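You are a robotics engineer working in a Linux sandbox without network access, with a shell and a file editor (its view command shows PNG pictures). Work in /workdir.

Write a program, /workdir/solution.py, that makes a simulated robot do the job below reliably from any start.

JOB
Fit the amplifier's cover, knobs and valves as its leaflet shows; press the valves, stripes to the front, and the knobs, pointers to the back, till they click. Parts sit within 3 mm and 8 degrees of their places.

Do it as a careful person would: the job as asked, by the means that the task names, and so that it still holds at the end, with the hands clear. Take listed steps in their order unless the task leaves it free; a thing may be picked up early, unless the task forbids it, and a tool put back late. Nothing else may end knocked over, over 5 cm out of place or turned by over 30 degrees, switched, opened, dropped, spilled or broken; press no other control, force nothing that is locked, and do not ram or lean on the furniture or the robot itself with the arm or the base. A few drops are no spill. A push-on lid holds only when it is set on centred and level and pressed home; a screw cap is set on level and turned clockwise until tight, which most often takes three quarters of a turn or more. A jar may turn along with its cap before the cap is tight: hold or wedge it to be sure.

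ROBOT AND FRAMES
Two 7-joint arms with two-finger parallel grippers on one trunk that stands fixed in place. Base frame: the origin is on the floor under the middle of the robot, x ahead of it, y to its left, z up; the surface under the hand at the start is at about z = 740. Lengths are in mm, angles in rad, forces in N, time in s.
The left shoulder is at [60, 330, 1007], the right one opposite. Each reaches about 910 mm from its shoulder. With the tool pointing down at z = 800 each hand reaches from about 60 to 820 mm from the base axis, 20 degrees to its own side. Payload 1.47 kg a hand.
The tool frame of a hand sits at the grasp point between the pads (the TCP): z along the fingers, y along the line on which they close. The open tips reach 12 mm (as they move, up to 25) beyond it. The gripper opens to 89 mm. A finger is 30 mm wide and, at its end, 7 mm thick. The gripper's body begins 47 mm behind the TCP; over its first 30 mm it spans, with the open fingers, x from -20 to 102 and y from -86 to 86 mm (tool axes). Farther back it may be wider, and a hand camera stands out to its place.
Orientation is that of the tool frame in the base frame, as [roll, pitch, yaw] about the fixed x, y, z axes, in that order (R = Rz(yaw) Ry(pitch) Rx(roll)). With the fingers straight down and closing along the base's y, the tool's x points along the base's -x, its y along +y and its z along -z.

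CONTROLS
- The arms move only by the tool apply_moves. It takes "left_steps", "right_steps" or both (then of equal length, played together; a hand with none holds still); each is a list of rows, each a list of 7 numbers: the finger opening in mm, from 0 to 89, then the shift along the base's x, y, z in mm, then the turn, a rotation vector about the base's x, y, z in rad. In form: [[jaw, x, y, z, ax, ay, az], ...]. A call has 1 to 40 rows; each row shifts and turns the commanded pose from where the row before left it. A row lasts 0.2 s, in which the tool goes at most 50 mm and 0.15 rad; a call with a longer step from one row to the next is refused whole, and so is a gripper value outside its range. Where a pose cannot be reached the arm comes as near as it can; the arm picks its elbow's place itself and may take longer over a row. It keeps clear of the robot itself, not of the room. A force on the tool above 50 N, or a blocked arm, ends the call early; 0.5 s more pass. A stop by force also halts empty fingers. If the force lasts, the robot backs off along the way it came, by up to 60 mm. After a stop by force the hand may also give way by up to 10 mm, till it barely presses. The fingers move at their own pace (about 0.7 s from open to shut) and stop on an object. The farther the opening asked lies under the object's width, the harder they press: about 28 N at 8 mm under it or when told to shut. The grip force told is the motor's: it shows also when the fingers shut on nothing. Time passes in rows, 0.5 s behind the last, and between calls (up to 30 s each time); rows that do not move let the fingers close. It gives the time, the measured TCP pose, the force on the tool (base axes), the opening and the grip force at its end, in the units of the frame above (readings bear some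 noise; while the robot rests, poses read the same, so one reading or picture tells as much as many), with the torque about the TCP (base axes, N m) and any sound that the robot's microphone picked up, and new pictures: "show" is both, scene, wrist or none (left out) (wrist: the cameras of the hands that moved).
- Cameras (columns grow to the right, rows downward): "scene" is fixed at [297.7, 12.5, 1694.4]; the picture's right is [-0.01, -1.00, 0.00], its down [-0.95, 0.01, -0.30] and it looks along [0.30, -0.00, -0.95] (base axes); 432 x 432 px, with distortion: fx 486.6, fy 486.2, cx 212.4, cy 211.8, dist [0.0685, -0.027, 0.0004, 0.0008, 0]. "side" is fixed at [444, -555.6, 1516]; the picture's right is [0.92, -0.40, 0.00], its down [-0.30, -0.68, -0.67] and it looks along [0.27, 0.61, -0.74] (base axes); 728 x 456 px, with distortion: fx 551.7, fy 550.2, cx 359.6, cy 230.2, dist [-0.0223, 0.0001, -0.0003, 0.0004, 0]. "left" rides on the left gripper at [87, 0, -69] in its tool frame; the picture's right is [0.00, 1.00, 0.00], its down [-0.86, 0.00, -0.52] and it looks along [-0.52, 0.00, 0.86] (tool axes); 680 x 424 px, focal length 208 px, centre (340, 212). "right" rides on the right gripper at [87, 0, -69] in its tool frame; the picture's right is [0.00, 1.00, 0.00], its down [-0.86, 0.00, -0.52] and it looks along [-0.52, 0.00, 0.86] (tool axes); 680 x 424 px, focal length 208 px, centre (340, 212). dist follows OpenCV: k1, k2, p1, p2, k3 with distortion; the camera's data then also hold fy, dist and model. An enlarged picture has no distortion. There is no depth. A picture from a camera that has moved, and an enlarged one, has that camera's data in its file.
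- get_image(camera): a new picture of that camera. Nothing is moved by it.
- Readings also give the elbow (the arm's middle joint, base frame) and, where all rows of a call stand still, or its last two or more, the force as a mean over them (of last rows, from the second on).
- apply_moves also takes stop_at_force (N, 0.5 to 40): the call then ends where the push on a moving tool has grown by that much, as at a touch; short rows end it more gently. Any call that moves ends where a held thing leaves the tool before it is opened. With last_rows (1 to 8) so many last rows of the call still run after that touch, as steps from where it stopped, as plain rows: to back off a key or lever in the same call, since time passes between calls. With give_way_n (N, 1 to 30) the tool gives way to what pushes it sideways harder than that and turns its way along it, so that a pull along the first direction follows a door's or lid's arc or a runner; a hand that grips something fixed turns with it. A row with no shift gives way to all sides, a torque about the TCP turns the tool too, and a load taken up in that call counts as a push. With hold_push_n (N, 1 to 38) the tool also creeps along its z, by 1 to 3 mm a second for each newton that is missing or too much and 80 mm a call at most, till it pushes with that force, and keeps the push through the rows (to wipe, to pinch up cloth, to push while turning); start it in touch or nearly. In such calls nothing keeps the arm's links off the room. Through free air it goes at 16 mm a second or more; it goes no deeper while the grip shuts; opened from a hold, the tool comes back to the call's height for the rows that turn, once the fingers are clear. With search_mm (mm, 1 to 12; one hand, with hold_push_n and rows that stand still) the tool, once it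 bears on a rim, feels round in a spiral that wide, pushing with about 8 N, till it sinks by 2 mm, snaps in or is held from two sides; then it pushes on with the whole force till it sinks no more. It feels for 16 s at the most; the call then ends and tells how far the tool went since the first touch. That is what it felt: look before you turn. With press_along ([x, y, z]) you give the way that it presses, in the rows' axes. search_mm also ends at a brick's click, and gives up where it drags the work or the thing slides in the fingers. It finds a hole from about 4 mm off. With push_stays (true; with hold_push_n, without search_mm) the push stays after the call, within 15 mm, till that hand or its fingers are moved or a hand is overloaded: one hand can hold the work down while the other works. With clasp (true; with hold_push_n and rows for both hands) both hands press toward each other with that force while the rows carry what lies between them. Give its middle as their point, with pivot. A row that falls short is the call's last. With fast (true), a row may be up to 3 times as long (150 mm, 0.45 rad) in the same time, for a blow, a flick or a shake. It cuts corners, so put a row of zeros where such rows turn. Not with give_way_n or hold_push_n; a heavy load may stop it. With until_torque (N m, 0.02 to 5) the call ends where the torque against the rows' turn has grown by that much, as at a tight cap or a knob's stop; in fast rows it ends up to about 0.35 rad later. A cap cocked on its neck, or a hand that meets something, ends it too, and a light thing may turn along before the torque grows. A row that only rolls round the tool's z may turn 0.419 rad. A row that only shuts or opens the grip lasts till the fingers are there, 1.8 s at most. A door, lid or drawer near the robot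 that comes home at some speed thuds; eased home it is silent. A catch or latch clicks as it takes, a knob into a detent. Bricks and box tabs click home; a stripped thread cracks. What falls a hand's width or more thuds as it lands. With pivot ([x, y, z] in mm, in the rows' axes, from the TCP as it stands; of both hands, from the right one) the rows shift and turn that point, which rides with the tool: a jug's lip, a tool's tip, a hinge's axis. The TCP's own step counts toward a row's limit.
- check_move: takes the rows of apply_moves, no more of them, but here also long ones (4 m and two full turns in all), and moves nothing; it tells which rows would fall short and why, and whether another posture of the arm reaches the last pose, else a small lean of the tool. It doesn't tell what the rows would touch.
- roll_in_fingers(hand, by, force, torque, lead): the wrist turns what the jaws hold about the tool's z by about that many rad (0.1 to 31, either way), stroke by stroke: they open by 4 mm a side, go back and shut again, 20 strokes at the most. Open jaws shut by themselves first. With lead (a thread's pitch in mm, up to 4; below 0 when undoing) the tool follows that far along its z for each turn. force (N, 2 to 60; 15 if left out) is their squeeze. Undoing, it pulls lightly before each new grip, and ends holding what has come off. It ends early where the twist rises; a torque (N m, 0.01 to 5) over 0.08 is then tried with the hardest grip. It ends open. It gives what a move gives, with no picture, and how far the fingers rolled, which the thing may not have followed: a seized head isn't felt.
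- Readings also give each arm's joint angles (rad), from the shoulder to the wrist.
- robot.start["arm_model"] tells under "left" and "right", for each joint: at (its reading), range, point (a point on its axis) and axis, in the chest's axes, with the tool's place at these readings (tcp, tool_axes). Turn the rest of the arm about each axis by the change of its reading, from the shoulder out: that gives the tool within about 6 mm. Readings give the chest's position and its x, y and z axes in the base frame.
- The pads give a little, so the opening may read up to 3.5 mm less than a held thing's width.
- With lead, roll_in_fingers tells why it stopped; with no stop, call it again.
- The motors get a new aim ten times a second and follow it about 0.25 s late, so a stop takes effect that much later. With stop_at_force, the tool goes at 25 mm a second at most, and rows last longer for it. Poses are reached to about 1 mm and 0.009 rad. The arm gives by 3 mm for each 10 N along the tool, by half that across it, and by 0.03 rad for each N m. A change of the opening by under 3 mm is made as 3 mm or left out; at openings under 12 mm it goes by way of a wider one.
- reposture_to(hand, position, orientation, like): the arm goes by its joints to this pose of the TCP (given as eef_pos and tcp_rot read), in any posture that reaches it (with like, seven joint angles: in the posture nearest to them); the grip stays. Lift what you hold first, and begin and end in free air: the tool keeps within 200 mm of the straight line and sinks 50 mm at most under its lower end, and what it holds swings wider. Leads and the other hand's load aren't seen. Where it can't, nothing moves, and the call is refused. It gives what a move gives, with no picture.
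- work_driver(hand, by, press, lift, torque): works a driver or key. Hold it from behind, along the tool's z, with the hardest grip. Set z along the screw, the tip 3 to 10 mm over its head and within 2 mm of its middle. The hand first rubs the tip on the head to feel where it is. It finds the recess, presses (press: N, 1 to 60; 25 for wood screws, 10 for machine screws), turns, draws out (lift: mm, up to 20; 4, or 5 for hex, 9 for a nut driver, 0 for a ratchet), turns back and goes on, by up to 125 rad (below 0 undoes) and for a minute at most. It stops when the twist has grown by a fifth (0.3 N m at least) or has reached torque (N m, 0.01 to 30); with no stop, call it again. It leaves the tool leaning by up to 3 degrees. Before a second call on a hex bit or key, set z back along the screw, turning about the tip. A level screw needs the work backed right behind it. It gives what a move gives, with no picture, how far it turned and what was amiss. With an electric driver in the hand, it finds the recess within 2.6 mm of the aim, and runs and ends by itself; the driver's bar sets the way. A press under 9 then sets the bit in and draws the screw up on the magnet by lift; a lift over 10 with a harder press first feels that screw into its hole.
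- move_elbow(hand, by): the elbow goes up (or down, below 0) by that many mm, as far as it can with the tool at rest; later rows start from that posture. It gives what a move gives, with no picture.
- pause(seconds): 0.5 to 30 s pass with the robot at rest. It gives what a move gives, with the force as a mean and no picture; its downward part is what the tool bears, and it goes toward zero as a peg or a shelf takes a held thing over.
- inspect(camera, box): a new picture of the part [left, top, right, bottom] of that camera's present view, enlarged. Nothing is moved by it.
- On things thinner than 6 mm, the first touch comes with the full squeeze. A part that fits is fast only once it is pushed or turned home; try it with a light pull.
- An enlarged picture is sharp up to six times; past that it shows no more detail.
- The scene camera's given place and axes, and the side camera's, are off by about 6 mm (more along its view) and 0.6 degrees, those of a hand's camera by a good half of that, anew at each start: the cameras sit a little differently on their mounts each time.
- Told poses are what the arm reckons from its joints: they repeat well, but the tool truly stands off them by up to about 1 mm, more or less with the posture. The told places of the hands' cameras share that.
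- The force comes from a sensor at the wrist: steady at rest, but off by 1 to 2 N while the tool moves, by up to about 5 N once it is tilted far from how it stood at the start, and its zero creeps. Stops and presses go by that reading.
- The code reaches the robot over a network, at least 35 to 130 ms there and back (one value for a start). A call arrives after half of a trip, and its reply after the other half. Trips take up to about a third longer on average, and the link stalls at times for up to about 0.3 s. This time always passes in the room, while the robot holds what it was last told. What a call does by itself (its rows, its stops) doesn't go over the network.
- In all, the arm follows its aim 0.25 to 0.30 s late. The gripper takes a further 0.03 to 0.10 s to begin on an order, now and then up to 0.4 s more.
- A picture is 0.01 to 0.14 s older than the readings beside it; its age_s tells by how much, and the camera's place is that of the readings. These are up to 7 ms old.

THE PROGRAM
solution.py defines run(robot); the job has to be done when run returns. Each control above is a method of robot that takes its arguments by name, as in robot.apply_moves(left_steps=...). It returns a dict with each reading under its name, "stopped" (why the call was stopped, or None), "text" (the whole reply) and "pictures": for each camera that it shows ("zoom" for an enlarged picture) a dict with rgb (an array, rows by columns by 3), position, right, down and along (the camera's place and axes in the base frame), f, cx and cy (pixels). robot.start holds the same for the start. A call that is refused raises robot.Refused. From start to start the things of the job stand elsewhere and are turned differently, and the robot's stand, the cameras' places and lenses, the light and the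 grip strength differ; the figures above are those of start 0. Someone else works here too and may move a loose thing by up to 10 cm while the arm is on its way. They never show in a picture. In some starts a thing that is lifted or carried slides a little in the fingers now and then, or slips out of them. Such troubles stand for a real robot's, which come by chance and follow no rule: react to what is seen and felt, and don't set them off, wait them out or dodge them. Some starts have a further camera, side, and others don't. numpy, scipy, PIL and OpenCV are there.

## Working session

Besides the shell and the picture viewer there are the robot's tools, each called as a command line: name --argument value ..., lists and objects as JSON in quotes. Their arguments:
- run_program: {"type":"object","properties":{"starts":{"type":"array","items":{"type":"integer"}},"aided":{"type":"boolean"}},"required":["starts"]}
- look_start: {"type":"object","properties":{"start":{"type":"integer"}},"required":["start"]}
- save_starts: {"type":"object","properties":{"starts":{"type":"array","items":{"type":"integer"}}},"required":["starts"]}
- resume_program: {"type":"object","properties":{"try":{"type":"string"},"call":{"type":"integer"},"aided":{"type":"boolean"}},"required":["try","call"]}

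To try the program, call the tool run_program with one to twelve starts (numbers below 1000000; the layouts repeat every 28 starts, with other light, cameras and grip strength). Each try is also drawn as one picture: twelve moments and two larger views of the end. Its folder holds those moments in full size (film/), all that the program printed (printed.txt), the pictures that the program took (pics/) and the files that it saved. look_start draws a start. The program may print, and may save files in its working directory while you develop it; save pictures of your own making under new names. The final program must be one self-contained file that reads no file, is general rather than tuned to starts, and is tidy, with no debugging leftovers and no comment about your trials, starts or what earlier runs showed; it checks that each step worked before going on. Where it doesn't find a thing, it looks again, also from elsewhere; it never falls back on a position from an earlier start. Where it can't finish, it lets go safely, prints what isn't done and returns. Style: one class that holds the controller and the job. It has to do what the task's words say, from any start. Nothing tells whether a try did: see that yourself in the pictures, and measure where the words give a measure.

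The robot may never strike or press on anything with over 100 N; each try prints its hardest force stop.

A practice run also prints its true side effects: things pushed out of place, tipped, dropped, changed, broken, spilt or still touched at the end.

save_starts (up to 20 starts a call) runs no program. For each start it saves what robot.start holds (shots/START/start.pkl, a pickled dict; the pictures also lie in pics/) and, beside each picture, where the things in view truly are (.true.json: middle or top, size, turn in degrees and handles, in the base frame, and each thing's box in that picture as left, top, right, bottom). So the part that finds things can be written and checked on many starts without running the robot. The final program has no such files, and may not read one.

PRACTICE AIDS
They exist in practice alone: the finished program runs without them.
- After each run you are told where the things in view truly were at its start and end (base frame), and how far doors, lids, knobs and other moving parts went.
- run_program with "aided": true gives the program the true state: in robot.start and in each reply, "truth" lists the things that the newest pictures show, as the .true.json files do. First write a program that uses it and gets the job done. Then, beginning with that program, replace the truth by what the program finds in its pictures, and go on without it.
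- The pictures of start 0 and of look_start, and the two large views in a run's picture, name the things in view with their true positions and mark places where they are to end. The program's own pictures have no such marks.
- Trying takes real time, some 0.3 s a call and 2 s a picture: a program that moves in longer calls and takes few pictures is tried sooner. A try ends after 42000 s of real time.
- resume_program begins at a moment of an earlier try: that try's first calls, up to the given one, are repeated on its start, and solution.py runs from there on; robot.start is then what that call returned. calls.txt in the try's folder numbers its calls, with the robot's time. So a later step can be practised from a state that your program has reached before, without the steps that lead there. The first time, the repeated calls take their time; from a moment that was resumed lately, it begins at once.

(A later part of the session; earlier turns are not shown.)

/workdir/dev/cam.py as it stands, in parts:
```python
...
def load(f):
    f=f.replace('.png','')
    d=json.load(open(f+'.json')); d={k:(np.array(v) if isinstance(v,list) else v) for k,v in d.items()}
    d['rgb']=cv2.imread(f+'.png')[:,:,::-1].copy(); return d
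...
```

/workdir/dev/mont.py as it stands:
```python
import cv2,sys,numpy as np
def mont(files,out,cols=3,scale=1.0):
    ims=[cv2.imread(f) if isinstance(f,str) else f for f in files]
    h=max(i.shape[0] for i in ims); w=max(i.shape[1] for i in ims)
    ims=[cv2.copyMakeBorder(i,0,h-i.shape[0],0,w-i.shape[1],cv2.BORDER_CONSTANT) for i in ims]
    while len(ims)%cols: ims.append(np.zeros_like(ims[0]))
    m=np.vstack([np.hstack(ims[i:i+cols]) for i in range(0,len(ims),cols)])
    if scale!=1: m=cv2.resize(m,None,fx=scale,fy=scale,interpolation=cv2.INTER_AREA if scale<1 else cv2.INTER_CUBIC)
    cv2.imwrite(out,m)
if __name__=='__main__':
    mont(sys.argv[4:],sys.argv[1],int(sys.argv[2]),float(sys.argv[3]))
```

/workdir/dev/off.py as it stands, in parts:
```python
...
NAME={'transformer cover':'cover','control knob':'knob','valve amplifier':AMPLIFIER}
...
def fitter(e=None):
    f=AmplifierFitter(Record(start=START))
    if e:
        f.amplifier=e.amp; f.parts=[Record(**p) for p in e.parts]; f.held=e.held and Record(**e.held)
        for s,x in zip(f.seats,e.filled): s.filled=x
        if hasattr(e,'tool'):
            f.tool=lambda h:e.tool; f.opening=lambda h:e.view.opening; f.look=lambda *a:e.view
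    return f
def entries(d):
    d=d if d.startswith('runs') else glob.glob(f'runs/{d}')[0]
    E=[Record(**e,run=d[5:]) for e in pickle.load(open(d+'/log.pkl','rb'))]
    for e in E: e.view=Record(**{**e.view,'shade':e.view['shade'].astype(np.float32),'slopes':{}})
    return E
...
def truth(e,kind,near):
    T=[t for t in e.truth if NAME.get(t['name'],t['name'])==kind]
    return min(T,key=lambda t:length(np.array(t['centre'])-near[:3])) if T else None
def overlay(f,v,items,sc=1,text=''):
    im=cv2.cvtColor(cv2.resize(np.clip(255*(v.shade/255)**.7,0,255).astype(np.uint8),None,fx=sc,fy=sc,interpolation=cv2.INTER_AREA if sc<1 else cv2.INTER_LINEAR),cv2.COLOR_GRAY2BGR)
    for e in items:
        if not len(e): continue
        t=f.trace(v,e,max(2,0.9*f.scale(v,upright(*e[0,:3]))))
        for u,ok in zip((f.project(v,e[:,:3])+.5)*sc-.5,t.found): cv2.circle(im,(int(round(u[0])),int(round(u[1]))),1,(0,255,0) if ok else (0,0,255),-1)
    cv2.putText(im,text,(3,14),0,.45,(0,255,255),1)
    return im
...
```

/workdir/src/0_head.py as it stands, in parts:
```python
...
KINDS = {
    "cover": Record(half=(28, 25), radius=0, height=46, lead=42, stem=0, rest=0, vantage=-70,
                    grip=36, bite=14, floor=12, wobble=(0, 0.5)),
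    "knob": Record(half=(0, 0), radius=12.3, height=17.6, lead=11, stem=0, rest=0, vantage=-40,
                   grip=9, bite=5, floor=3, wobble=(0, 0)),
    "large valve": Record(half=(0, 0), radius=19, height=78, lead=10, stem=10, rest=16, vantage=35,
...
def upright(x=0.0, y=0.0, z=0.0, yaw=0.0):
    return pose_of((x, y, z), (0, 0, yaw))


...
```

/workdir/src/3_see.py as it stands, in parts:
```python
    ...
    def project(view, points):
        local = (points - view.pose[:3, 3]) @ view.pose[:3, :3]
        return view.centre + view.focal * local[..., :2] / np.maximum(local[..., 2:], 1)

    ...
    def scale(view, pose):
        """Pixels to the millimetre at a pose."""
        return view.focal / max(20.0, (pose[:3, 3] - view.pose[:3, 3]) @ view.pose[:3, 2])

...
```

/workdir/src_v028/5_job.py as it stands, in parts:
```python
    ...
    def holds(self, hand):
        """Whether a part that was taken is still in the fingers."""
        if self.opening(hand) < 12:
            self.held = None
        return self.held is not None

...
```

```bash
cd /workdir && cat src/5_job.py; cat dev/dbg.py dev/e2.py
```

```text
    # ---------------------------------------------------------------- handling a part

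    def approach(self, hand, part, grasp):
        """Brings the open fingers just above a part."""
        self.use(hand)
        tool, opening = part.pose @ grasp, self.width_of(part.kind, grasp) + TAKING_PLAY
        top = carry(part.pose, KINDS[part.kind].height * UP)[2]
        self.go_above(hand, tool, opening)
        self.feel_to(hand, raised(tool, top + 14 - self.lowest(tool, opening)))

    def grip(self, hand, part, grasp):
        width = self.width_of(part.kind, grasp)
        if not self.feel_to(hand, part.pose @ grasp):
            raise Mishap(f"the hand met something beside a {part.kind}")
        self.settle(hand, part.pose @ grasp, 0.5)
        self.set_jaw(hand, 0)
        if not width - 4 < self.opening(hand) < width + 2.5:
            self.set_jaw(hand, width + TAKING_PLAY)
            raise Mishap(f"the fingers missed a {part.kind}")
        self.held = Record(kind=part.kind, pose=inverse(self.tool(hand)) @ part.pose,
                           home=part.pose)
        self.held.pose[1, 3] = 0.0

    def take(self, hand, part, grasp):
        self.approach(hand, part, grasp)
        examined = part.pose
        self.spot(hand, part, 6)
        change = step_between(examined, part.pose)
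        if length(change[:3]) > 4 or length(change[3:]) > 10 * DEG:
            raise Mishap(f"a {part.kind} has moved")
        self.grip(hand, part, grasp)
        self.parts = [other for other in self.parts if other is not part]
        self.rise(hand, 15, pace=4.0)

    def gauge(self, hand):
        """Measures how the part sits in the fingers; it may have slid, tipped or turned in them."""
        if not self.holds(hand):
            raise Mishap("a part has slipped out of the fingers")
        held, tool = self.held, self.tool(hand)
        kind, shape, pose = held.kind, KINDS[held.kind], tool @ held.pose
        view = self.look(hand, carry(pose, shape.height / 3 * UP),
                         19 + shape.half[0] + shape.height / 4)
        pivot = upright(*carry(pose, shape.grip * UP), np.arctan2(-tool[0, 1], tool[1, 1]))
        tipping = np.add(shape.wobble, 0.3)
        match = self.fit(view, kind, pose, (1, 1, 0.3, *tipping, 0.5), 2, pivot)
        for start in self.likely_slides(view, kind, pose, pivot):
            slid = self.fit(view, kind, start, (0.4, 1, 3, *tipping, 0.5), 2, pivot)
            slid.quality += np.interp((pose - slid.pose)[2, 3], (1.5, 2, 4, 20), (-0.1, 0.03, 0, -0.1))
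            match = best_of([match, slid])
        if match.quality < 0.35:
            raise Mishap(f"the {kind} isn't in the fingers as it should be")
        marked = None if kind == "cover" else self.find_mark(view, kind, match.pose, within=27)
        held.pose = inverse(tool) @ (match.pose if marked is None else marked)

    def likely_slides(self, view, kind, pose, pivot):
        """The poses that fit best of those which a held part can have slid or tipped into."""
        slides = grid(np.arange(-3, 4), [0], np.arange(-24, 8, 0.5))
        doubt = np.abs(slides[:, 0]) / (10 + 3 * np.abs(slides[:, 2]))
        slides, sightings = slides @ pivot[:3, :3].T, []
        for tip in grid(*[np.unique(np.arange(-4, 5) * step) for step in KINDS[kind].wobble], [0]):
            tipped = pivot @ pose_of(turn=tip * DEG) @ inverse(pivot) @ pose
            scores = self.scan(view, self.edges_seen(view, kind, tipped), slides,
                               0.5 * self.scale(view, pose)) - doubt - length(tip) / 200
            sightings.append((scores.max(), upright(*slides[scores.argmax()]) @ tipped))
        return [pose for _, pose in sorted(sightings, key=lambda sighting: -sighting[0])[:5]]

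    def holds(self, hand):
        """Whether a part that was taken is still in the fingers."""
        if self.opening(hand) < 12:
            self.held = None
        return self.held is not None

    def tool_at(self, seat):
        """The tool's pose at which the part that it holds is home in a seat."""
        return self.amplifier @ seat.pose @ inverse(self.held.pose)

    def press(self, hand, goal, stride, limit, firmly=False):
        """Pushes straight down towards a pose, until something clicks or the force is reached.

        `limit` gives the force that is allowed after a way made since the first touch.
        The arm gives sideways under load, so each step steers by both the pose and the force.
        """
        free, touch, self.clicked = self.force(hand), None, False
        for _ in range(60):
            load, height = self.force(hand) - free, self.tool(hand)[2, 3]
            if touch is None and load[2] > 1.8:
                touch = height
            if self.clicked or height < goal[2, 3] - 5 or load[2] > limit((touch or height) - height):
                break
            if not self.nudge(hand, upright(*load[:2] / 4) @ goal, -stride):
                break
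        if firmly and not self.clicked and load[2] > 15:
            way = step_between(self.tool(hand), self.aim[hand])[:3]
            self.send(hand, [np.zeros(6)] * 14, hold_push_n=38, press_along=list(way / length(way)))
        self.unload(hand, free)

    def unload(self, hand, free):
        """Takes the strain out of the arm without moving the tool."""
        self.follow(hand, [self.tool(hand)], pace=4.0)
        for _ in range(4):
            load = self.force(hand) - free
            if length(load) > 1.5:
                self.send(hand, [np.r_[0.3 * load, 0, 0, 0]])
        self.aim[hand] = self.tool(hand)

    def let_go(self, hand):
        self.set_jaw(hand, self.opening(hand) + LEAVING_PLAY)
        self.held = None
        self.rise(hand, 45)

    def lower(self, hand, goal, height):
        """Comes down to a height straight above a pose, or to just short of what it meets."""
        if not self.feel_to(hand, raised(goal, height), 4.0):
            self.rise(hand, 2)
        self.settle(hand, raised(goal, (self.tool(hand) - goal)[2, 3]), 0.15)

    def set_on(self, hand, goal, clicks):
        """Lowers the held part till it rests or clicks. Tells whether it has found its goal."""
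        kind = self.held.kind
        self.lower(hand, goal, KINDS[kind].lead + 2.5)
        if not self.holds(hand):
            raise Mishap(f"the {kind} has slipped out of the fingers")
        if clicks:
            self.press(hand, goal, 1.5, lambda way: 32 if way > 2.2 else 10)
            return self.clicked
        self.press(hand, goal, 3 if kind == "cover" else 1.5, lambda way: 6)
        return -4 < (self.tool(hand) - goal)[2, 3] < max(5, KINDS[kind].lead / 3)

    def line_up(self, hand, seat):
        """Brings the held part over its seat, measuring both from afar and from near by."""
        for _ in range(4):
            if length((self.tool_at(seat) - self.aim[hand])[:2, 3]) > 12:
                self.go_above(hand, self.tool_at(seat))
                self.gauge(hand)
                self.locate_amplifier(hand, carry(self.amplifier, DECK * UP), 110)
                continue
            self.feel_to(hand, raised(self.tool_at(seat), KINDS[seat.kind].lead + 35))
            self.gauge(hand)
            self.locate_amplifier(hand, carry(self.amplifier, seat.pose[:3, 3]), 70)
            if length((self.tool_at(seat) - self.aim[hand])[:2, 3]) < 12:
                return
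        raise Mishap(f"the {seat.kind} can't be lined up with its seat")

    def insert(self, hand, seat):
        for aside in ASIDES:
            self.line_up(hand, seat)
            if self.set_on(hand, self.tool_at(seat) @ upright(*aside), "valve" in seat.kind):
                return self.let_go(hand)
            self.rise(hand, 15, pace=3.0)
        raise Mishap(f"the {seat.kind} didn't go into its seat")

    def set_down(self, hand, pose):
        """Puts the held part down where it can stand, to be taken again."""
        self.go_above(hand, pose @ inverse(self.held.pose))
        with contextlib.suppress(Mishap):
            self.gauge(hand)
        if not self.holds(hand):
            raise Mishap("a part has slipped out of the fingers")
        for aside in ASIDES:
            if self.set_on(hand, pose @ inverse(self.held.pose) @ upright(*aside), clicks=False):
                break
        self.parts.append(Record(kind=self.held.kind, pose=pose, examined=False))
        self.let_go(hand)

    def seated_pose(self, hand, seat):
        """Measures a part in its seat. Its twist is None if the part or its mark isn't seen."""
        kind, home, screens = seat.kind, self.amplifier @ seat.pose, self.solids(seat)
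        shape, slack = KINDS[kind], (0.7, 0.7, 2, 0.5, 0.5, 2 * (kind == "cover"))
        view = self.look(hand, carry(home, shape.height / 2 * UP), 35 + shape.half[0])
        match = best_of(self.fit(view, kind, raised(home, height), slack, 2.5, screens=screens)
                        for height in np.arange(0, shape.lead / 3, 4))
        if match.quality < 0.4:
            return Record(pose=home, proud=0.0, twist=None)
        pose = match.pose
        marked = pose if kind == "cover" else self.find_mark(view, kind, pose, screens, 45)
        return Record(pose=pose, proud=(pose - home)[2, 3],
                      twist=None if marked is None else yaw_of(inverse(home) @ marked))

    def inspect_seat(self, hand, seat):
        """Like seated_pose, seen from where the hand is or else from the amplifier's front."""
        home = self.amplifier @ seat.pose
        front = yaw_of(home) + TURN / 4 - self.bearing(hand, home[:3, 3])
        seated = self.seated_pose(hand, seat)
        for winding in (front + np.array([0, 45, -45]) * DEG) % TURN:
            if seated.twist is None:
                self.go_and_see(hand, home[:3, 3], winding, KINDS[seat.kind].vantage, 90)
                self.locate_amplifier(hand, carry(self.amplifier, DECK * UP), 110)
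                seated = self.seated_pose(hand, seat)
        return seated

    def true_up(self, seat):
        """Turns a part in its seat until it points the right way. Tells what stays wrong."""
        seated = self.inspect_seat(self.working_hand, seat)
        for _ in range(3):
            if seated.twist is None or abs(seated.twist) < 3.5 * DEG:
                break
            home = self.amplifier @ seat.pose
            part = Record(kind=seat.kind, pose=home @ upright(yaw=seated.twist))
            plan = self.plan(part, home, seat)
            if not np.isfinite(plan.cost):
                break
            self.approach(plan.hand, part, plan.grasp)
            free = self.force(plan.hand)
            self.grip(plan.hand, part, plan.grasp)
            self.follow(plan.hand, [home @ inverse(part.pose) @ self.tool(plan.hand)])
            self.unload(plan.hand, free)
            self.let_go(plan.hand)
            seated = self.inspect_seat(plan.hand, seat)
        if seated.twist is None:
            return "couldn't be checked"
        if seated.proud > 3:
            return "stands proud"
        return "points the wrong way" if abs(seated.twist) > 7 * DEG else None

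    def press_home(self, hand, seat):
        """Presses on a knob till it clicks, or lightly on a cover that has stuck short of home.

        The rounded corner of the shut fingers bears on the middle of the part's top.
        """
        seated, clicks = self.seated_pose(hand, seat), seat.kind == "knob"
        if not clicks and seated.proud < 2:
            return True
        top = carry(seated.pose, (KINDS[seat.kind].height - seated.proud) * UP)
        self.set_jaw(hand, 0)
        corners = carry(self.aim[hand], [(x, 0, self.fingertip(0) - 4) for x in (-11, 11)])
        goal = upright(*top + 4 * UP - corners[corners[:, 2].argmin()]) @ self.aim[hand]
        for _ in range(3):
            self.lower(hand, goal, seated.proud + 3)
            self.press(hand, goal, 2.5, lambda way: 24 if clicks else 10, firmly=clicks)
            if self.clicked or not clicks:
                break
        self.rise(hand, 45)
        self.set_jaw(hand, 70)
        return self.clicked or not clicks

    # ---------------------------------------------------------------- the job

    def best_plan(self, part, goal, but):
        """The plan for a part; a cover may also go on turned by half a turn."""
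        plans = []
        for flip in (0, np.pi)[:1 + (part.kind == "cover")]:
            turned = Record(kind=part.kind, pose=part.pose @ upright(yaw=flip))
            plans.append(Record(**vars(self.plan(turned, goal, but)), part=but, pose=turned.pose))
        return min(plans, key=lambda plan: plan.cost)

    def stopovers(self, part):
        """Poses in which a part can be put down on its way."""
        places = [part.pose[:3, 3]]
        if "valve" not in part.kind:
            others = [other.pose for other in self.parts] + [self.amplifier]
            ground = cv2.convexHull(np.array([pose[:2, 3] for pose in others], np.float32))
            places = grid(*[np.arange(middle - 400, middle + 400, 35) for middle in MIDDLE], [TABLE])
            room = np.min([gap(solid, places + 10 * UP) for solid in self.solids(part)], axis=0)
            room = np.minimum(room, -self.clutter_depth(places))
            places = [place for place in places[room > 25 + KINDS[part.kind].half[0]]
                      if cv2.pointPolygonTest(ground, tuple(place[:2]), True) > -25]
            places.sort(key=lambda place: length(place[:2] - (420, 0)))
        return [upright(*place, yaw) for place in places[:15:3] for yaw in np.arange(0, 360, 30) * DEG]

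    def plan_stopover(self, part, goal):
        """The plan to the pose from which a second grasp brings a part to its goal best."""
        plans = [self.best_plan(part, pose, part) for pose in self.stopovers(part)]
        for plan in plans:
            if np.isfinite(plan.cost):
                plan.cost += self.best_plan(Record(kind=part.kind, pose=plan.goal), goal, part).cost
        return min(plans, key=lambda plan: plan.cost, default=Record(cost=np.inf))

    def choose(self, kind):
        """The seat to fill next and its plan, leaving the other part of the kind a good one."""
        choices = [[(seat, self.best_plan(part, self.amplifier @ seat.pose, part))
                    for part, seat in zip(self.loose(kind), seats)]
                   for seats in itertools.permutations(self.open_seats(kind))]
        choice = min(choices, key=lambda choice: sum(min(plan.cost, 999) for _, plan in choice))
        return min(choice, key=lambda pair: pair[1].cost)

    def fit_one(self, kind):
        self.sweep(kind)
        if self.amplifier is None or not self.loose(kind):
            raise Mishap(f"no {kind if self.amplifier is not None else AMPLIFIER} is to be found")
        for part in self.loose(kind):
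            if not part.examined:
                self.examine(part)
        seat, plan = self.choose(kind)
        if plan.cost > 40:
            stopover = self.plan_stopover(plan.part, plan.goal)
            if stopover.cost + 15 < plan.cost:
                seat, plan = None, stopover
        if not np.isfinite(plan.cost):
            raise Mishap(f"no hand can bring a {kind} to its place")
        hand, plan.part.pose = plan.hand, plan.pose
        self.take(hand, plan.part, plan.grasp)
        if seat is None:
            return self.set_down(hand, plan.goal)
        self.insert(hand, seat)
        seat.filled, seat.fault = True, "hasn't clicked"
        if "valve" in kind or self.press_home(hand, seat):
            seat.fault = "couldn't be checked"
            seat.fault = self.true_up(seat)

    def clear_away(self):
        """Puts back what a hand still holds, and takes both hands out of the way."""
        if self.held and self.holds(self.working_hand):
            self.set_down(self.working_hand, self.held.home)
        for hand in SIDES:
            self.park(hand)

    def attempt(self, *steps):
        """Does steps in their order, and tells whether they all worked."""
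        try:
            for step in steps:
                step()
        except (Mishap, self.robot.Refused) as mishap:
            print(f"Interrupted: {mishap}.")
            return False
        return True

    def fit_all(self):
        for kind in KINDS:
            while self.open_seats(kind):
                self.fit_one(kind)

    def run(self):
        for _ in range(PATIENCE):
            if self.attempt(self.clear_away, self.survey, self.fit_all):
                break
        for _ in range(3):
            if self.attempt(self.clear_away):
                break
        faults = [f"a {seat.kind} {seat.fault}" for seat in self.seats if seat.fault]
        print("Not done: " + "; ".join(faults) + "." if faults else "The amplifier is complete.")


def run(robot):
    AmplifierFitter(robot).run()


import pickle, time, traceback
np.set_printoptions(precision=1, suppress=True, linewidth=200)
TN={'cover':'transformer cover','knob':'control knob',AMPLIFIER:'valve amplifier'}
class Spy:
    def __init__(s,robot): s.r=robot; s.start=robot.start; s.Refused=robot.Refused; s.truth=robot.start.get('truth') or []; s.n=0; s.out=open('log.txt','w',buffering=1); s.t=0
    def log(s,*a): print(f'[{s.n}]',*a,file=s.out)
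    def __getattr__(s,name):
        fn=getattr(s.r,name)
        def call(**k):
            r=fn(**k); s.n+=1; s.t=r.get('t',s.t)
            if r.get('truth'): s.truth=r['truth']
            if r.get('stopped') or r.get('heard'): s.log('  !',name,r.get('stopped'),r.get('heard'))
            return r
        return call
class Dbg(AmplifierFitter):
    views=[]; depth=0
    def vs(s,kind,pose):
        T=[t for t in s.robot.truth if t['name']==TN.get(kind,kind)]
        c=carry(pose,UP*(43 if kind==AMPLIFIER else (KINDS[kind].height-KINDS[kind].stem)/2))
        if not T: return f'at {c} yaw {yaw_of(pose)/DEG:.0f} tilt {np.degrees(np.arccos(min(1,pose[2,2]))):.0f}'
        t=min(T,key=lambda t:length(c-t['centre']))
        return f"err {c-t['centre']} yaw {wrapped(yaw_of(pose)-t['yaw']*DEG)/DEG:.1f} tilt {np.degrees(np.arccos(min(1,pose[2,2]))):.0f}/{t['tilt']}"
    def keep(s,v,**k):
        v.n=s.robot.n
        s.views.append(dict(n=v.n,caller=[f.name for f in traceback.extract_stack() if f.name not in('keep','look','w')][-1],truth=s.robot.truth,held=s.held and dict(vars(s.held)),amp=s.amplifier,filled=[x.filled for x in s.seats],parts=[dict(vars(p)) for p in s.parts],**k,view={a:(np.rint(x).astype(np.uint8) if a=='shade' else x) for a,x in vars(v).items() if a not in('slopes','clutter')}))
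        return v
    def look(s,hand,point,radius): return s.keep(super().look(hand,point,radius),hand=hand,point=point,radius=radius,tool=s.tool(hand))
    def look_from_above(s): return s.keep(super().look_from_above())
    def fit(s,*a,**k):
        m=super().fit(*a,**k); s.qs.append(m.quality); return m
    def nudge(s,hand,goal,climb):
        r=super().nudge(hand,goal,climb); s.trail.append((*step_between(goal,s.tool(hand))[:3],*s.force(hand))); return r
    def follow(s,hand,poses,*a,**k):
        r=super().follow(hand,poses,*a,**k); m=step_between(poses[-1],s.tool(hand))
        if not s.reading['stopped'] and (length(m[:3])>6 or length(m[3:])>.05): s.robot.log('NOTE short',m[:3],m[3:]/DEG,[f.name for f in traceback.extract_stack()][-4:-1])
        return r
    qs=[]; trail=[]
def wrap(name,after):
    base=getattr(AmplifierFitter,name)
    def w(s,*a,**k):
        s.qs=[]; s.trail=[]; t0=time.process_time(); s.before=s.held and s.held.pose
        try: r=base(s,*a,**k)
        except Exception as e:
            s.robot.log(name,'RAISED',repr(e),f'q{max(s.qs,default=0):.2f}'); raise
        s.robot.log(name,after(s,r,*a,**k),f'q{max(s.qs):.2f}' if s.qs else '',f'cpu{time.process_time()-t0:.0f}' if time.process_time()-t0>3 else ''); s.qs=[]
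        return r
    setattr(Dbg,name,w)
wrap('survey',lambda s,r:(s.amplifier is not None and s.vs(AMPLIFIER,s.amplifier) or 'NO AMP')+''.join(f'\n     {p.kind} {s.vs(p.kind,p.pose)}' for p in s.parts))
wrap('calibrate',lambda s,r,h:f'{h} {s.mounts[h][:3,3]} scene {s.scene_error}')
wrap('locate_amplifier',lambda s,r,*a:s.vs(AMPLIFIER,s.amplifier)+f' {s.amplifier[:2,3].round(2).tolist()}')
wrap('spot',lambda s,r,h,p,*a:f'{h} {p.kind} {r} {s.vs(p.kind,p.pose)}')
wrap('take',lambda s,r,h,p,g:f'{h} {p.kind} w{s.opening(h)} f{s.reading[h+"_gripper_force"]} lean{np.degrees(np.arcsin(g[2,0])):.0f} side{np.degrees(np.arctan2(g[0,0],-g[1,0])):.0f} wind{s.posture(h,s.tool(h))[1]/DEG:.0f} t{s.robot.t:.0f}')
wrap('gauge',lambda s,r,h,*a,**k:f'{s.vs(s.held.kind,s.tool(h)@s.held.pose)} change {step_between(s.before,s.held.pose)/(1,1,1,DEG,DEG,DEG)} w{s.opening(h)}')
wrap('seated_pose',lambda s,r,h,seat:s.vs(seat.kind,r.pose)+f' off {step_between(s.amplifier@seat.pose,r.pose)[:3]} twist {r.twist and round(r.twist/DEG,1)}')
wrap('true_up',lambda s,r,seat:f'NOTE {r}' if r else '')
wrap('grip',lambda s,r,h,p,g:'' if hasattr(p,'examined') else 'NOTE regrip '+p.kind)
wrap('set_on',lambda s,r,*a,**k:r)
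wrap('press_home',lambda s,r,*a:r)
wrap('set_down',lambda s,r,h,p:f'NOTE {p[:3,3]}')
wrap('press',lambda s,r,*a,**k:f'{r} '+' '.join(f'{t[2]:.1f}/{t[5]:.0f}' for t in s.trail)+f' end {np.array(s.trail[-1]) if s.trail else 0}')
def run(robot):
    f=Dbg(Spy(robot))
    try: f.run()
    except Exception: f.robot.log(traceback.format_exc()); print('CRASH')
    print('filled',sum(x.filled for x in f.seats),'calls',f.robot.n,'t',f.robot.t)
    pickle.dump(f.views,open('log.pkl','wb'))

def run(robot):
    f=Dbg(Spy(robot)); f.clear_away(); f.survey(); f.use('left'); f.use('right')
    rng=np.random.default_rng(int(f.amplifier[0,3]))
    for kind in ('cover','knob','knob','small valve','large valve','rectifier valve','small valve'):
      try:
        for p in f.loose(kind):
            if not p.examined: f.examine(p)
        seat,plan=f.choose(kind); h=plan.hand; p=plan.part; p.pose=plan.pose
        f.take(h,p,plan.grasp); f.rise(h,55)
        tip=rng.choice([-1,1])*rng.uniform(25,45)*DEG*(1 if 'valve' not in kind else .4)
        away=(np.array([560,-60,0])-f.aim[h][:3,3])*(1,1,0); away*=('valve' in kind)*rng.uniform(5,30)/length(away)
        f.follow(h,[f.within_reach(h,upright(*away)@f.aim[h]@pose_of(turn=(0,tip,0)))])
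        f.set_jaw(h,f.opening(h)+12); f.held=None; f.robot.pause(seconds=3)
      except Exception as e: print(repr(e))
    f.clear_away(); f.robot.get_image(camera='scene'); T=list(f.robot.truth); f.look_from_above(); f.views[-1]['truth']=T
    for t in T:
        k={v:k for k,v in TN.items()}.get(t['name'],t['name']); c=np.array(t['centre'])
        if k in KINDS: print(k,c[2],t['tilt'],end='; ')
        if k in KINDS and t['tilt']>3 and c[2]>700:
          try:
            h=min(SIDES,key=lambda h:length(c-f.arms[h].shoulder)); f.use(h)
            for w,a in ((90,0),(180,-40),(270,0)):
                f.go_and_see(h,c,w*DEG,a,100); f.look(h,c,70)
          except Exception as e: print(repr(e))
    pickle.dump(f.views,open('log.pkl','wb'))
```

```bash
cd /workdir && cat dev/off.py dev/sub.py dev/sum.py dev/show.py; grep -h "calibrate\|spot" runs/029_*/log.txt | cut -c1-170 | head -70
```

```text
import json,glob,pickle,sys,time,os
exec(''.join(open(f).read() for f in sorted(glob.glob('src/*.py'))))
np.set_printoptions(precision=2,suppress=True,linewidth=200)
NAME={'transformer cover':'cover','control knob':'knob','valve amplifier':AMPLIFIER}
START=pickle.load(open('shots/0/start.pkl','rb'))
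def fitter(e=None):
    f=AmplifierFitter(Record(start=START))
    if e:
        f.amplifier=e.amp; f.parts=[Record(**p) for p in e.parts]; f.held=e.held and Record(**e.held)
        for s,x in zip(f.seats,e.filled): s.filled=x
        if hasattr(e,'tool'):
            f.tool=lambda h:e.tool; f.opening=lambda h:e.view.opening; f.look=lambda *a:e.view
    return f
def entries(d):
    d=d if d.startswith('runs') else glob.glob(f'runs/{d}')[0]
    E=[Record(**e,run=d[5:]) for e in pickle.load(open(d+'/log.pkl','rb'))]
    for e in E: e.view=Record(**{**e.view,'shade':e.view['shade'].astype(np.float32),'slopes':{}})
    return E
def entry(d,n): return min(entries(d),key=lambda e:abs(e.n-n))
def truth(e,kind,near):
    T=[t for t in e.truth if NAME.get(t['name'],t['name'])==kind]
    return min(T,key=lambda t:length(np.array(t['centre'])-near[:3])) if T else None
def overlay(f,v,items,sc=1,text=''):
    im=cv2.cvtColor(cv2.resize(np.clip(255*(v.shade/255)**.7,0,255).astype(np.uint8),None,fx=sc,fy=sc,interpolation=cv2.INTER_AREA if sc<1 else cv2.INTER_LINEAR),cv2.COLOR_GRAY2BGR)
    for e in items:
        if not len(e): continue
        t=f.trace(v,e,max(2,0.9*f.scale(v,upright(*e[0,:3]))))
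        for u,ok in zip((f.project(v,e[:,:3])+.5)*sc-.5,t.found): cv2.circle(im,(int(round(u[0])),int(round(u[1]))),1,(0,255,0) if ok else (0,0,255),-1)
    cv2.putText(im,text,(3,14),0,.45,(0,255,255),1)
    return im
sys.path.insert(0,'dev')
from mont import mont
def sub(p,a,b):
    p=p if '/' in p else __import__('glob').glob(f'src/{p}*')[0]
    s=open(p).read(); assert s.count(a)==1,(p,s.count(a),a); open(p,'w').write(s.replace(a,b))
def method(p,name,text):
    """replace a whole method"""
    import re
    p=__import__('glob').glob(f'src/{p}*')[0]; s=open(p).read()
    m=re.search(r'(    @staticmethod\n)?    def '+name+r'\(.*?(?=\n\n    def |\n\n    @|\n\n    # ---|\n\n\ndef |\n*\Z)',s,re.S); assert m,name
    text=text.strip('\n')
    open(p,'w').write(s[:m.start()]+text+s[m.end():] if text else s[:m.start()].rstrip('\n')+s[m.end():])
# summary of logs: python3 dev/sum.py 015
import sys,glob,re
for d in sorted(glob.glob(f'runs/{sys.argv[1]}_*')):
    L=open(d+'/log.txt').read().splitlines()
    print('==',d[5:],open(d+'/printed.txt').read().strip().splitlines()[-1])
    for i,l in enumerate(L):
        big=False
        m=re.search(r'(gauge|spot \w+ [a-z ]+ True|locate_amplifier) err \[([^]]*)\] yaw (\S+)',l)
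        if m:
            e=[abs(float(x)) for x in m[2].split()]; y=abs(float(m[3])); big=max(e[:2])>2.6 or e[2]>2.5 or min(y,180-y)>3.5
        if big or 'RAISED' in l or 'set_on False' in l or 'press_home False' in l or 'Error' in l or ('!' in l and 'snap' not in l) or ('NOTE' in l and 'short' not in l) or 'NO AMP' in l: print('  ',re.sub(r'apply_moves |RuntimeError|; the commanded pose.*got','',l)[:int(sys.argv[2]) if len(sys.argv)>2 else 170])
# usage: show.py cols scale run:n run:n ...   (draws the prior model in each logged view)
exec(open('dev/off.py').read())
ims=[]
for a in sys.argv[3:]:
    d,ns=a.split(':'); E=entries(d)
    for n in ns.split(','):
        e=min(E,key=lambda e:abs(e.n-int(n))); f=fitter(e); it=[]
        if e.caller=='gauge': it=[f.edges_seen(e.view,f.held.kind,e.tool@f.held.pose,mark=True)]
        elif e.caller=='locate_amplifier': it=[f.edges_seen(e.view,AMPLIFIER,e.amp,f.screens(e.hand))]
        else: it=[f.edges_seen(e.view,p.kind,p.pose,mark=True) for p in f.parts]
        ims.append(overlay(f,e.view,it,float(sys.argv[2]),f'{e.run} {e.n} {e.caller}'))
mont(ims,'view/a.png',int(sys.argv[1]))
[23] calibrate left [ 90.5   1.2 -73.4] scene [2.6 6.1 4.8] q0.95 
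[32] calibrate right [ 84.7  -0.3 -63.8] scene [2.6 6.1 4.8] q0.96 
[35] spot right cover True err [-0.5  0.7  0. ] yaw 179.5 tilt 0/0 q1.00 
[40] spot right cover True err [-0.1  0.1  0. ] yaw 179.7 tilt 0/0 q0.90 
[55] spot right knob True err [ 0.2  0.2 -0.2] yaw -0.3 tilt 0/0 q1.00 
[58] spot right knob True err [ 0.1  0.3 -0.2] yaw -0.1 tilt 0/0 q0.85 
[62] spot right knob True err [ 0.1  0.2 -0.2] yaw 0.0 tilt 0/0 q0.94 
[74] spot right knob True err [ 0.3  0.4 -0.2] yaw 0.1 tilt 0/0 q0.57 
[86] spot right small valve False err [0.2 0.4 0.5] yaw 38.0 tilt 0/0 q0.97 
[90] spot right small valve True err [ 0.  -0.1  0.5] yaw 0.1 tilt 0/0 q0.95 
[93] spot right small valve False err [0.3 0.4 0.5] yaw 123.0 tilt 0/0 q1.00 
[97] spot right small valve True err [-0.2  0.8  0.5] yaw -0.4 tilt 0/0 q0.95 
[101] spot right small valve True err [0.2 0.7 0.5] yaw -0.7 tilt 0/0 q0.94 
[114] spot left large valve False err [-1.8  0.9  0. ] yaw 60.0 tilt 0/0 q0.94 
[118] spot left large valve True err [-2.   0.5  0. ] yaw -0.2 tilt 0/0 q0.95 
[121] spot left large valve False err [-0.8  0.8  0. ] yaw 155.0 tilt 0/0 q0.97 
[125] spot left large valve True err [-1.2  0.5  0. ] yaw 1.0 tilt 0/0 q0.94 
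[130] spot left large valve True err [-1.8  0.   0. ] yaw 0.3 tilt 0/0 q0.94 
[141] spot left rectifier valve False err [-1.2  1.   0. ] yaw 130.0 tilt 0/0 q0.89 
[145] spot left rectifier valve True err [-1.4  0.8  0. ] yaw 0.5 tilt 0/0 q0.86 
[150] spot left rectifier valve True err [-1.5  0.7  0. ] yaw 1.1 tilt 0/0 q0.81 
[164] spot left small valve True err [-0.6  1.2  0.5] yaw 0.3 tilt 0/0 q0.89 
[22] calibrate left [ 88.8  -0.8 -68. ] scene [ -4.1 -15.2  -6.6] q0.95 
[31] calibrate right [ 83.5  -2.4 -64.8] scene [ -4.1 -15.2  -6.6] q0.95 
[34] spot right cover True err [ 0.5 -0.5  0. ] yaw 179.9 tilt 0/0 q0.75 
[38] spot right cover True err [ 0.5 -0.2  0. ] yaw 179.9 tilt 0/0 q0.83 
[49] spot right knob True err [ 0.4 -0.5 -0.2] yaw 0.5 tilt 0/0 q1.00 
[52] spot right knob True err [ 0.2 -0.7 -0.2] yaw -0.0 tilt 0/0 q0.85 
[57] spot right knob True err [-0.   0.2 -0.2] yaw 0.5 tilt 0/0 q0.88 
[73] spot right knob True err [ 0.  -0.3 -0.2] yaw 0.1 tilt 0/0 q0.96 
[83] spot right small valve False err [ 0.6 -0.3  0.5] yaw 47.0 tilt 0/0 q0.94 
[87] spot right small valve True err [-0.5 -0.9  0.5] yaw 1.0 tilt 0/0 q0.94 
[90] spot right small valve False err [ 0.3 -0.6  0.5] yaw 132.0 tilt 0/0 q0.95 
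[94] spot right small valve True err [ 0.9 -0.2  0.5] yaw 0.4 tilt 0/0 q0.94 
[98] spot right small valve True err [ 0.6 -0.4  0.5] yaw 0.4 tilt 0/0 q0.94 
[111] spot left large valve True err [0.4 0.3 0. ] yaw -0.1 tilt 0/0 q0.97 
[114] spot left large valve False err [ 0.4 -0.2  0. ] yaw 59.0 tilt 0/0 q0.91 
[118] spot left large valve True err [ 0.3 -0.1  0. ] yaw -0.0 tilt 0/0 q0.94 
[122] spot left large valve True err [ 0.6 -0.1  0. ] yaw -0.3 tilt 0/0 q0.84 
[133] spot left rectifier valve True err [ 0.7 -0.4  0. ] yaw -0.4 tilt 0/0 q0.91 
[137] spot left rectifier valve True err [ 0.4 -0.2  0. ] yaw 0.3 tilt 0/0 q0.89 
[156] spot right small valve True err [ 0.4 -0.2  0.5] yaw 0.6 tilt 0/0 q0.83 
[21] calibrate left [ 87.   -0.8 -72.5] scene [ 1.3 -3.5  4.4] q0.98 
[31] calibrate right [ 86.7   2.5 -65.5] scene [ 1.3 -3.5  4.4] q0.95 
[34] spot right cover True err [-0.   0.8  0. ] yaw -0.3 tilt 0/0 q0.86 
[38] spot right cover True err [0.1 0.9 0. ] yaw -0.2 tilt 0/0 q0.90 
[52] spot right knob True err [ 0.   0.2 -0.2] yaw 0.6 tilt 0/0 q1.00 
[55] spot right knob True err [-0.6  0.3 -0.2] yaw 0.5 tilt 0/0 q1.00 
[60] spot right knob True err [-0.2  0.6 -0.2] yaw 0.5 tilt 0/0 q0.94 
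[73] spot right knob True err [ 0.2 -0.1 -0.2] yaw 0.5 tilt 0/0 q0.94 
[88] spot right small valve True err [-0.7  0.4  0.5] yaw -0.4 tilt 0/0 q0.94 
[91] spot right small valve False err [0.1 0.1 0.5] yaw 138.0 tilt 0/0 q0.98 
[95] spot right small valve True err [0.1 0.6 0.5] yaw -0.1 tilt 0/0 q0.95 
[99] spot right small valve True err [0.1 0.7 0.5] yaw -0.3 tilt 0/0 q0.94 
[109] spot right large valve True err [-0.1  0.3  0. ] yaw 0.5 tilt 0/0 q0.81 
[112] spot right large valve True err [-0.8  0.9  0. ] yaw 1.3 tilt 0/0 q0.91 
[116] spot right large valve True err [-1.   0.9  0. ] yaw 0.9 tilt 0/0 q0.92 
[127] spot right rectifier valve True err [-1.1  1.1  0. ] yaw 0.5 tilt 0/0 q0.92 
[134] spot left rectifier valve True err [-0.5  0.3  0. ] yaw 0.1 tilt 0/0 q0.83 
[149] spot right small valve True err [-0.4  0.6  0.5] yaw -0.2 tilt 0/0 q0.92 
[23] calibrate left [ 89.   -2.5 -67.7] scene [-10.4  -8.5  -7.2] q0.98 
[32] calibrate right [ 82.4  -4.8 -64.8] scene [-10.4  -8.5  -7.2] q0.96 
[35] spot right cover True err [-0.5 -0.6  0. ] yaw 0.6 tilt 0/0 q0.88 
[40] spot right cover True err [ 0.2 -0.7  0. ] yaw -179.3 tilt 0/0 q1.00 
[51] spot right knob True err [-0.5 -0.1 -0.2] yaw -0.2 tilt 0/0 q1.00 
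[54] spot right knob True err [-0.3 -0.3 -0.2] yaw -0.1 tilt 0/0 q1.00 
[58] spot right knob True err [-0.2 -0.3 -0.2] yaw -0.2 tilt 0/0 q0.96 
[70] spot right knob True err [-0.7  0.1 -0.2] yaw 0.0 tilt 0/0 q1.00 
[80] spot right small valve False err [-0.2  0.5  0.5] yaw 39.0 tilt 0/0 q0.91 
[84] spot right small valve True err [-0.8 -0.4  0.5] yaw 0.4 tilt 0/0 q0.94 
```

```bash
cd /workdir && cat > dev/t_fall0.py <<'EOF'
exec(open('dev/off.py').read())
for d in sorted(glob.glob('runs/029_*')):
    E=entries(d); R=[e for e in E if e.caller in('run','look_from_above')]
    tops=[e for e in E if not hasattr(e,'hand')]
    print(d,[ (e.n,e.caller) for e in tops],[e.n for e in R if hasattr(e,'hand')])
    for t in tops[-1].truth:
        k=NAME.get(t['name'],t['name'])
        if k in KINDS and t['tilt']>3: print('   ',k,t['centre'],t['tilt'],t['yaw'])
print(tops[-1].truth[0])
EOF
python3 dev/t_fall0.py; cat dev/mont.py
```

```text
runs/029_start106 [(15, 'look_from_above'), (188, 'look_from_above')] [191, 194, 197, 202, 205, 208, 211, 214, 217, 220, 223, 226]
    large valve [678.0, 130.0, 778.0] 34 -55.0
    rectifier valve [801.0, -185.0, 14.0] 91 -176.0
    small valve [617.0, -185.0, 759.0] 119 118.0
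    small valve [512.0, -64.0, 751.0] 92 -138.0
    knob [480.0, -214.0, 752.0] 98 -156.0
runs/029_start112 [(15, 'look_from_above'), (178, 'look_from_above')] [181, 184, 187, 190, 193, 196, 199, 202, 205, 208, 211, 214]
    large valve [-10847.0, -1174.0, -59973.0] 37 55.0
    rectifier valve [637.0, 241.0, 14.0] 91 -67.0
    small valve [643.0, -85.0, 751.0] 92 -37.0
    small valve [517.0, -153.0, 751.0] 92 97.0
    knob [701.0, -261.0, 748.0] 180 100.0
    knob [421.0, -68.0, 748.0] 180 48.0
runs/029_start113 [(15, 'look_from_above'), (175, 'look_from_above')] [178, 181, 184, 191, 194, 197, 203, 206, 209, 212, 215, 218, 221, 224, 227, 230, 233, 236]
    cover [767.0, -270.0, 765.0] 90 137.0
    large valve [595.0, 18.0, 758.0] 86 -119.0
    rectifier valve [712.0, -62.0, 754.0] 91 81.0
    small valve [504.0, -326.0, 751.0] 92 134.0
    small valve [504.0, -189.0, 751.0] 92 -136.0
    knob [655.0, -200.0, 748.0] 180 -102.0
runs/029_start117 [(15, 'look_from_above'), (179, 'look_from_above')] [182, 185, 188, 191, 194, 197, 204, 207, 210, 213, 216, 219, 222, 225, 228]
    cover [698.0, 7.0, 768.0] 90 92.0
    large valve [538.0, 227.0, 792.0] 24 -160.0
    rectifier valve [966.0, 97.0, 14.0] 91 -4.0
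    small valve [370.0, -177.0, 751.0] 92 161.0
    small valve [374.0, -6.0, 751.0] 92 -137.0
    knob [682.0, -241.0, 748.0] 180 -129.0
runs/029_start119 [(15, 'look_from_above'), (171, 'look_from_above')] [174, 177, 180]
    knob [450.0, -165.0, 821.0] 36 -29.0
{'name': 'valve amplifier', 'centre': [502.0, -15.0, 783.0], 'size': [190.0, 136.0, 86.0], 'yaw': -157.0, 'tilt': 0, 'foot_top_z': [740.0, 826.0]}
import cv2,sys,numpy as np
def mont(files,out,cols=3,scale=1.0):
    ims=[cv2.imread(f) if isinstance(f,str) else f for f in files]
    h=max(i.shape[0] for i in ims); w=max(i.shape[1] for i in ims)
    ims=[cv2.copyMakeBorder(i,0,h-i.shape[0],0,w-i.shape[1],cv2.BORDER_CONSTANT) for i in ims]
    while len(ims)%cols: ims.append(np.zeros_like(ims[0]))
    m=np.vstack([np.hstack(ims[i:i+cols]) for i in range(0,len(ims),cols)])
    if scale!=1: m=cv2.resize(m,None,fx=scale,fy=scale,interpolation=cv2.INTER_AREA if scale<1 else cv2.INTER_CUBIC)
    cv2.imwrite(out,m)
if __name__=='__main__':
    mont(sys.argv[4:],sys.argv[1],int(sys.argv[2]),float(sys.argv[3]))
```

```bash
cd /workdir && cat > dev/t_fall1.py <<'EOF'
exec(open('dev/off.py').read())
f=fitter()
ims=[]
for s in (113,117):
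    E=entries(f'029_start{s}'); tops=[e for e in E if not hasattr(e,'hand')]
    ims+= [overlay(f,e.view,[],1)[300:1000,350:1250] for e in tops[-1:]]
mont(ims,'view/a.png',2)
ims=[]
for s,ns in ((113,(178,181,184,230,233,236)),(117,(182,185,188)),(106,(220,223,226))):
    E=entries(f'029_start{s}')
    for n in ns:
        e=[e for e in E if e.n==n][0]; ims.append(overlay(f,e.view,[],300/e.view.shade.shape[0],f'{s} {n}'))
mont(ims,'view/b.png',6)
EOF
python3 dev/t_fall1.py
```

```text
(no output)
```

View /workdir/view/a.png

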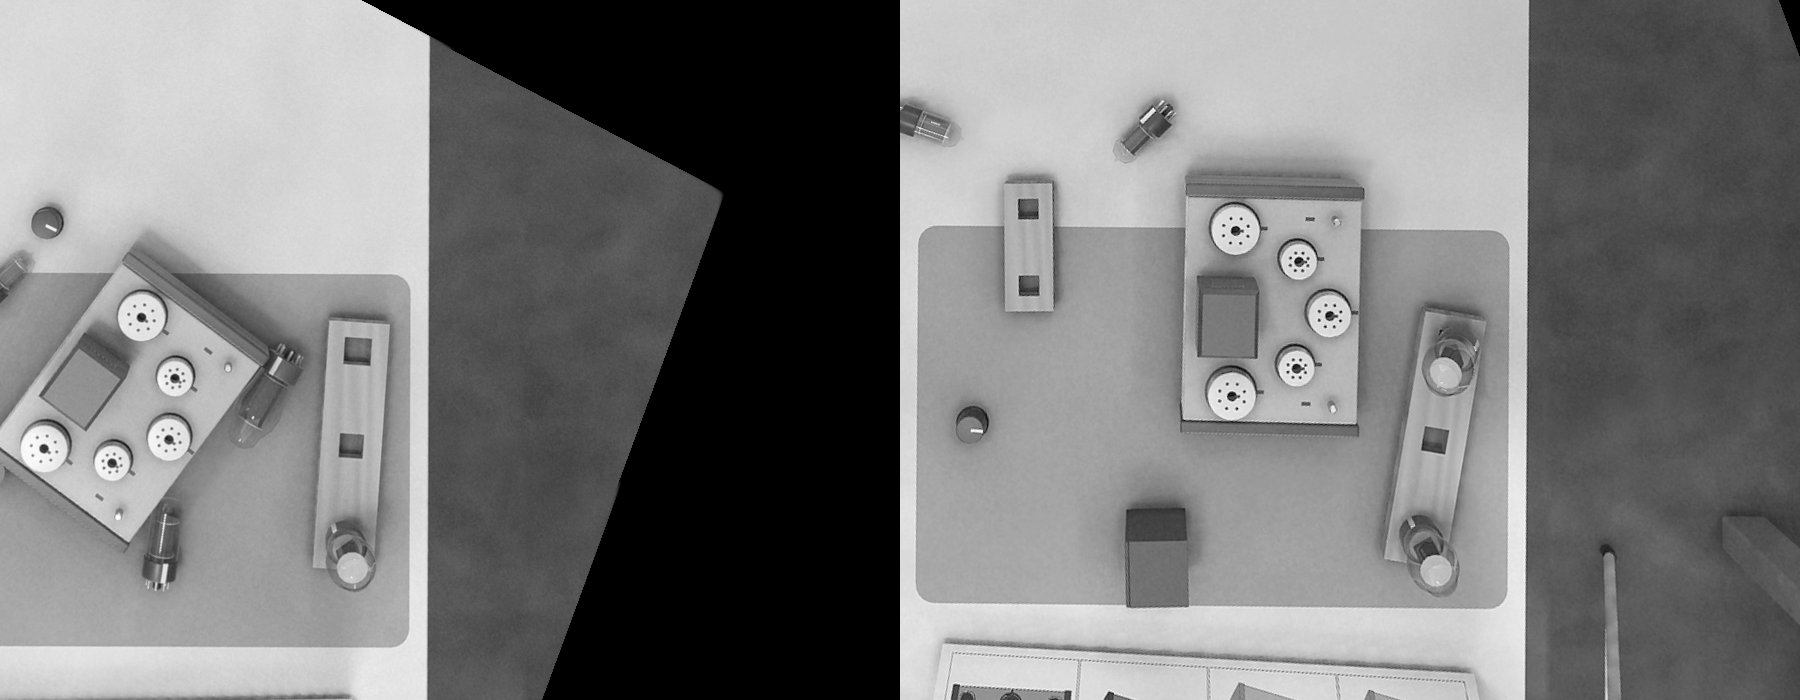

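View /workdir/view/b.png

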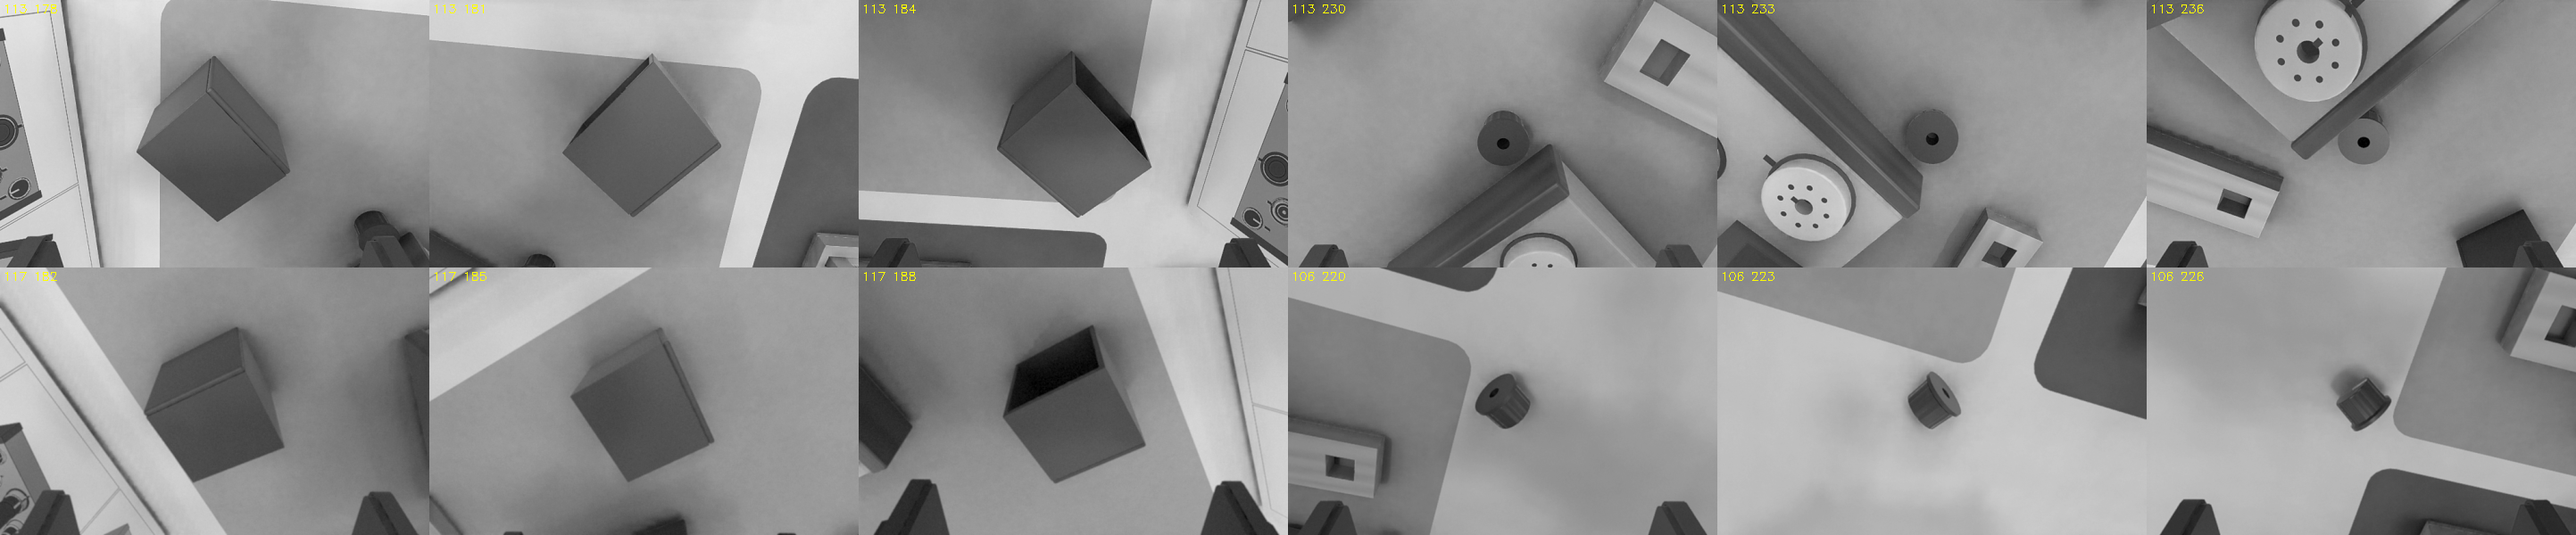

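```bash
cd /workdir
cat > dev/t_fall1.py <<'EOF'
exec(open('dev/off.py').read())
f=fitter()
ims=[]
for s,ns in ((113,(191,194,197,203,206,209,212,215)),):
    E=entries(f'029_start{s}')
    for n in ns:
        e=[e for e in E if e.n==n][0]; im=overlay(f,e.view,[],1,f'{s} {n}'); u=f.project(e.view,e.point).astype(int); print(im.shape,f.scale(e.view,upright(*e.point)))
        ims.append(im[max(0,u[1]-180):u[1]+180,max(0,u[0]-180):u[0]+180])
mont(ims,'view/b.png',4)
EOF
python3 dev/t_fall1.py; python3 -c "
import pickle;s=pickle.load(open('shots/0/start.pkl','rb'));print(s['arm_model']['left']['range'])"
```

```text
(424, 680, 3) 3.0250724110486757
(424, 680, 3) 3.024559389014815
(424, 680, 3) 3.0277001436124387
(424, 680, 3) 3.040354089815698
(424, 680, 3) 3.036921086615233
(424, 680, 3) 3.0290857218100777
(424, 680, 3) 3.0427355051362968
(424, 680, 3) 3.0292933344707995
[[-3.05433, 3.05433], [-2.02458, 2.05949], [-3.05433, 3.05433], [-0.05236, 3.15905], [-3.05433, 3.05433], [-1.65806, 3.10669], [-3.05433, 3.05433]]
```

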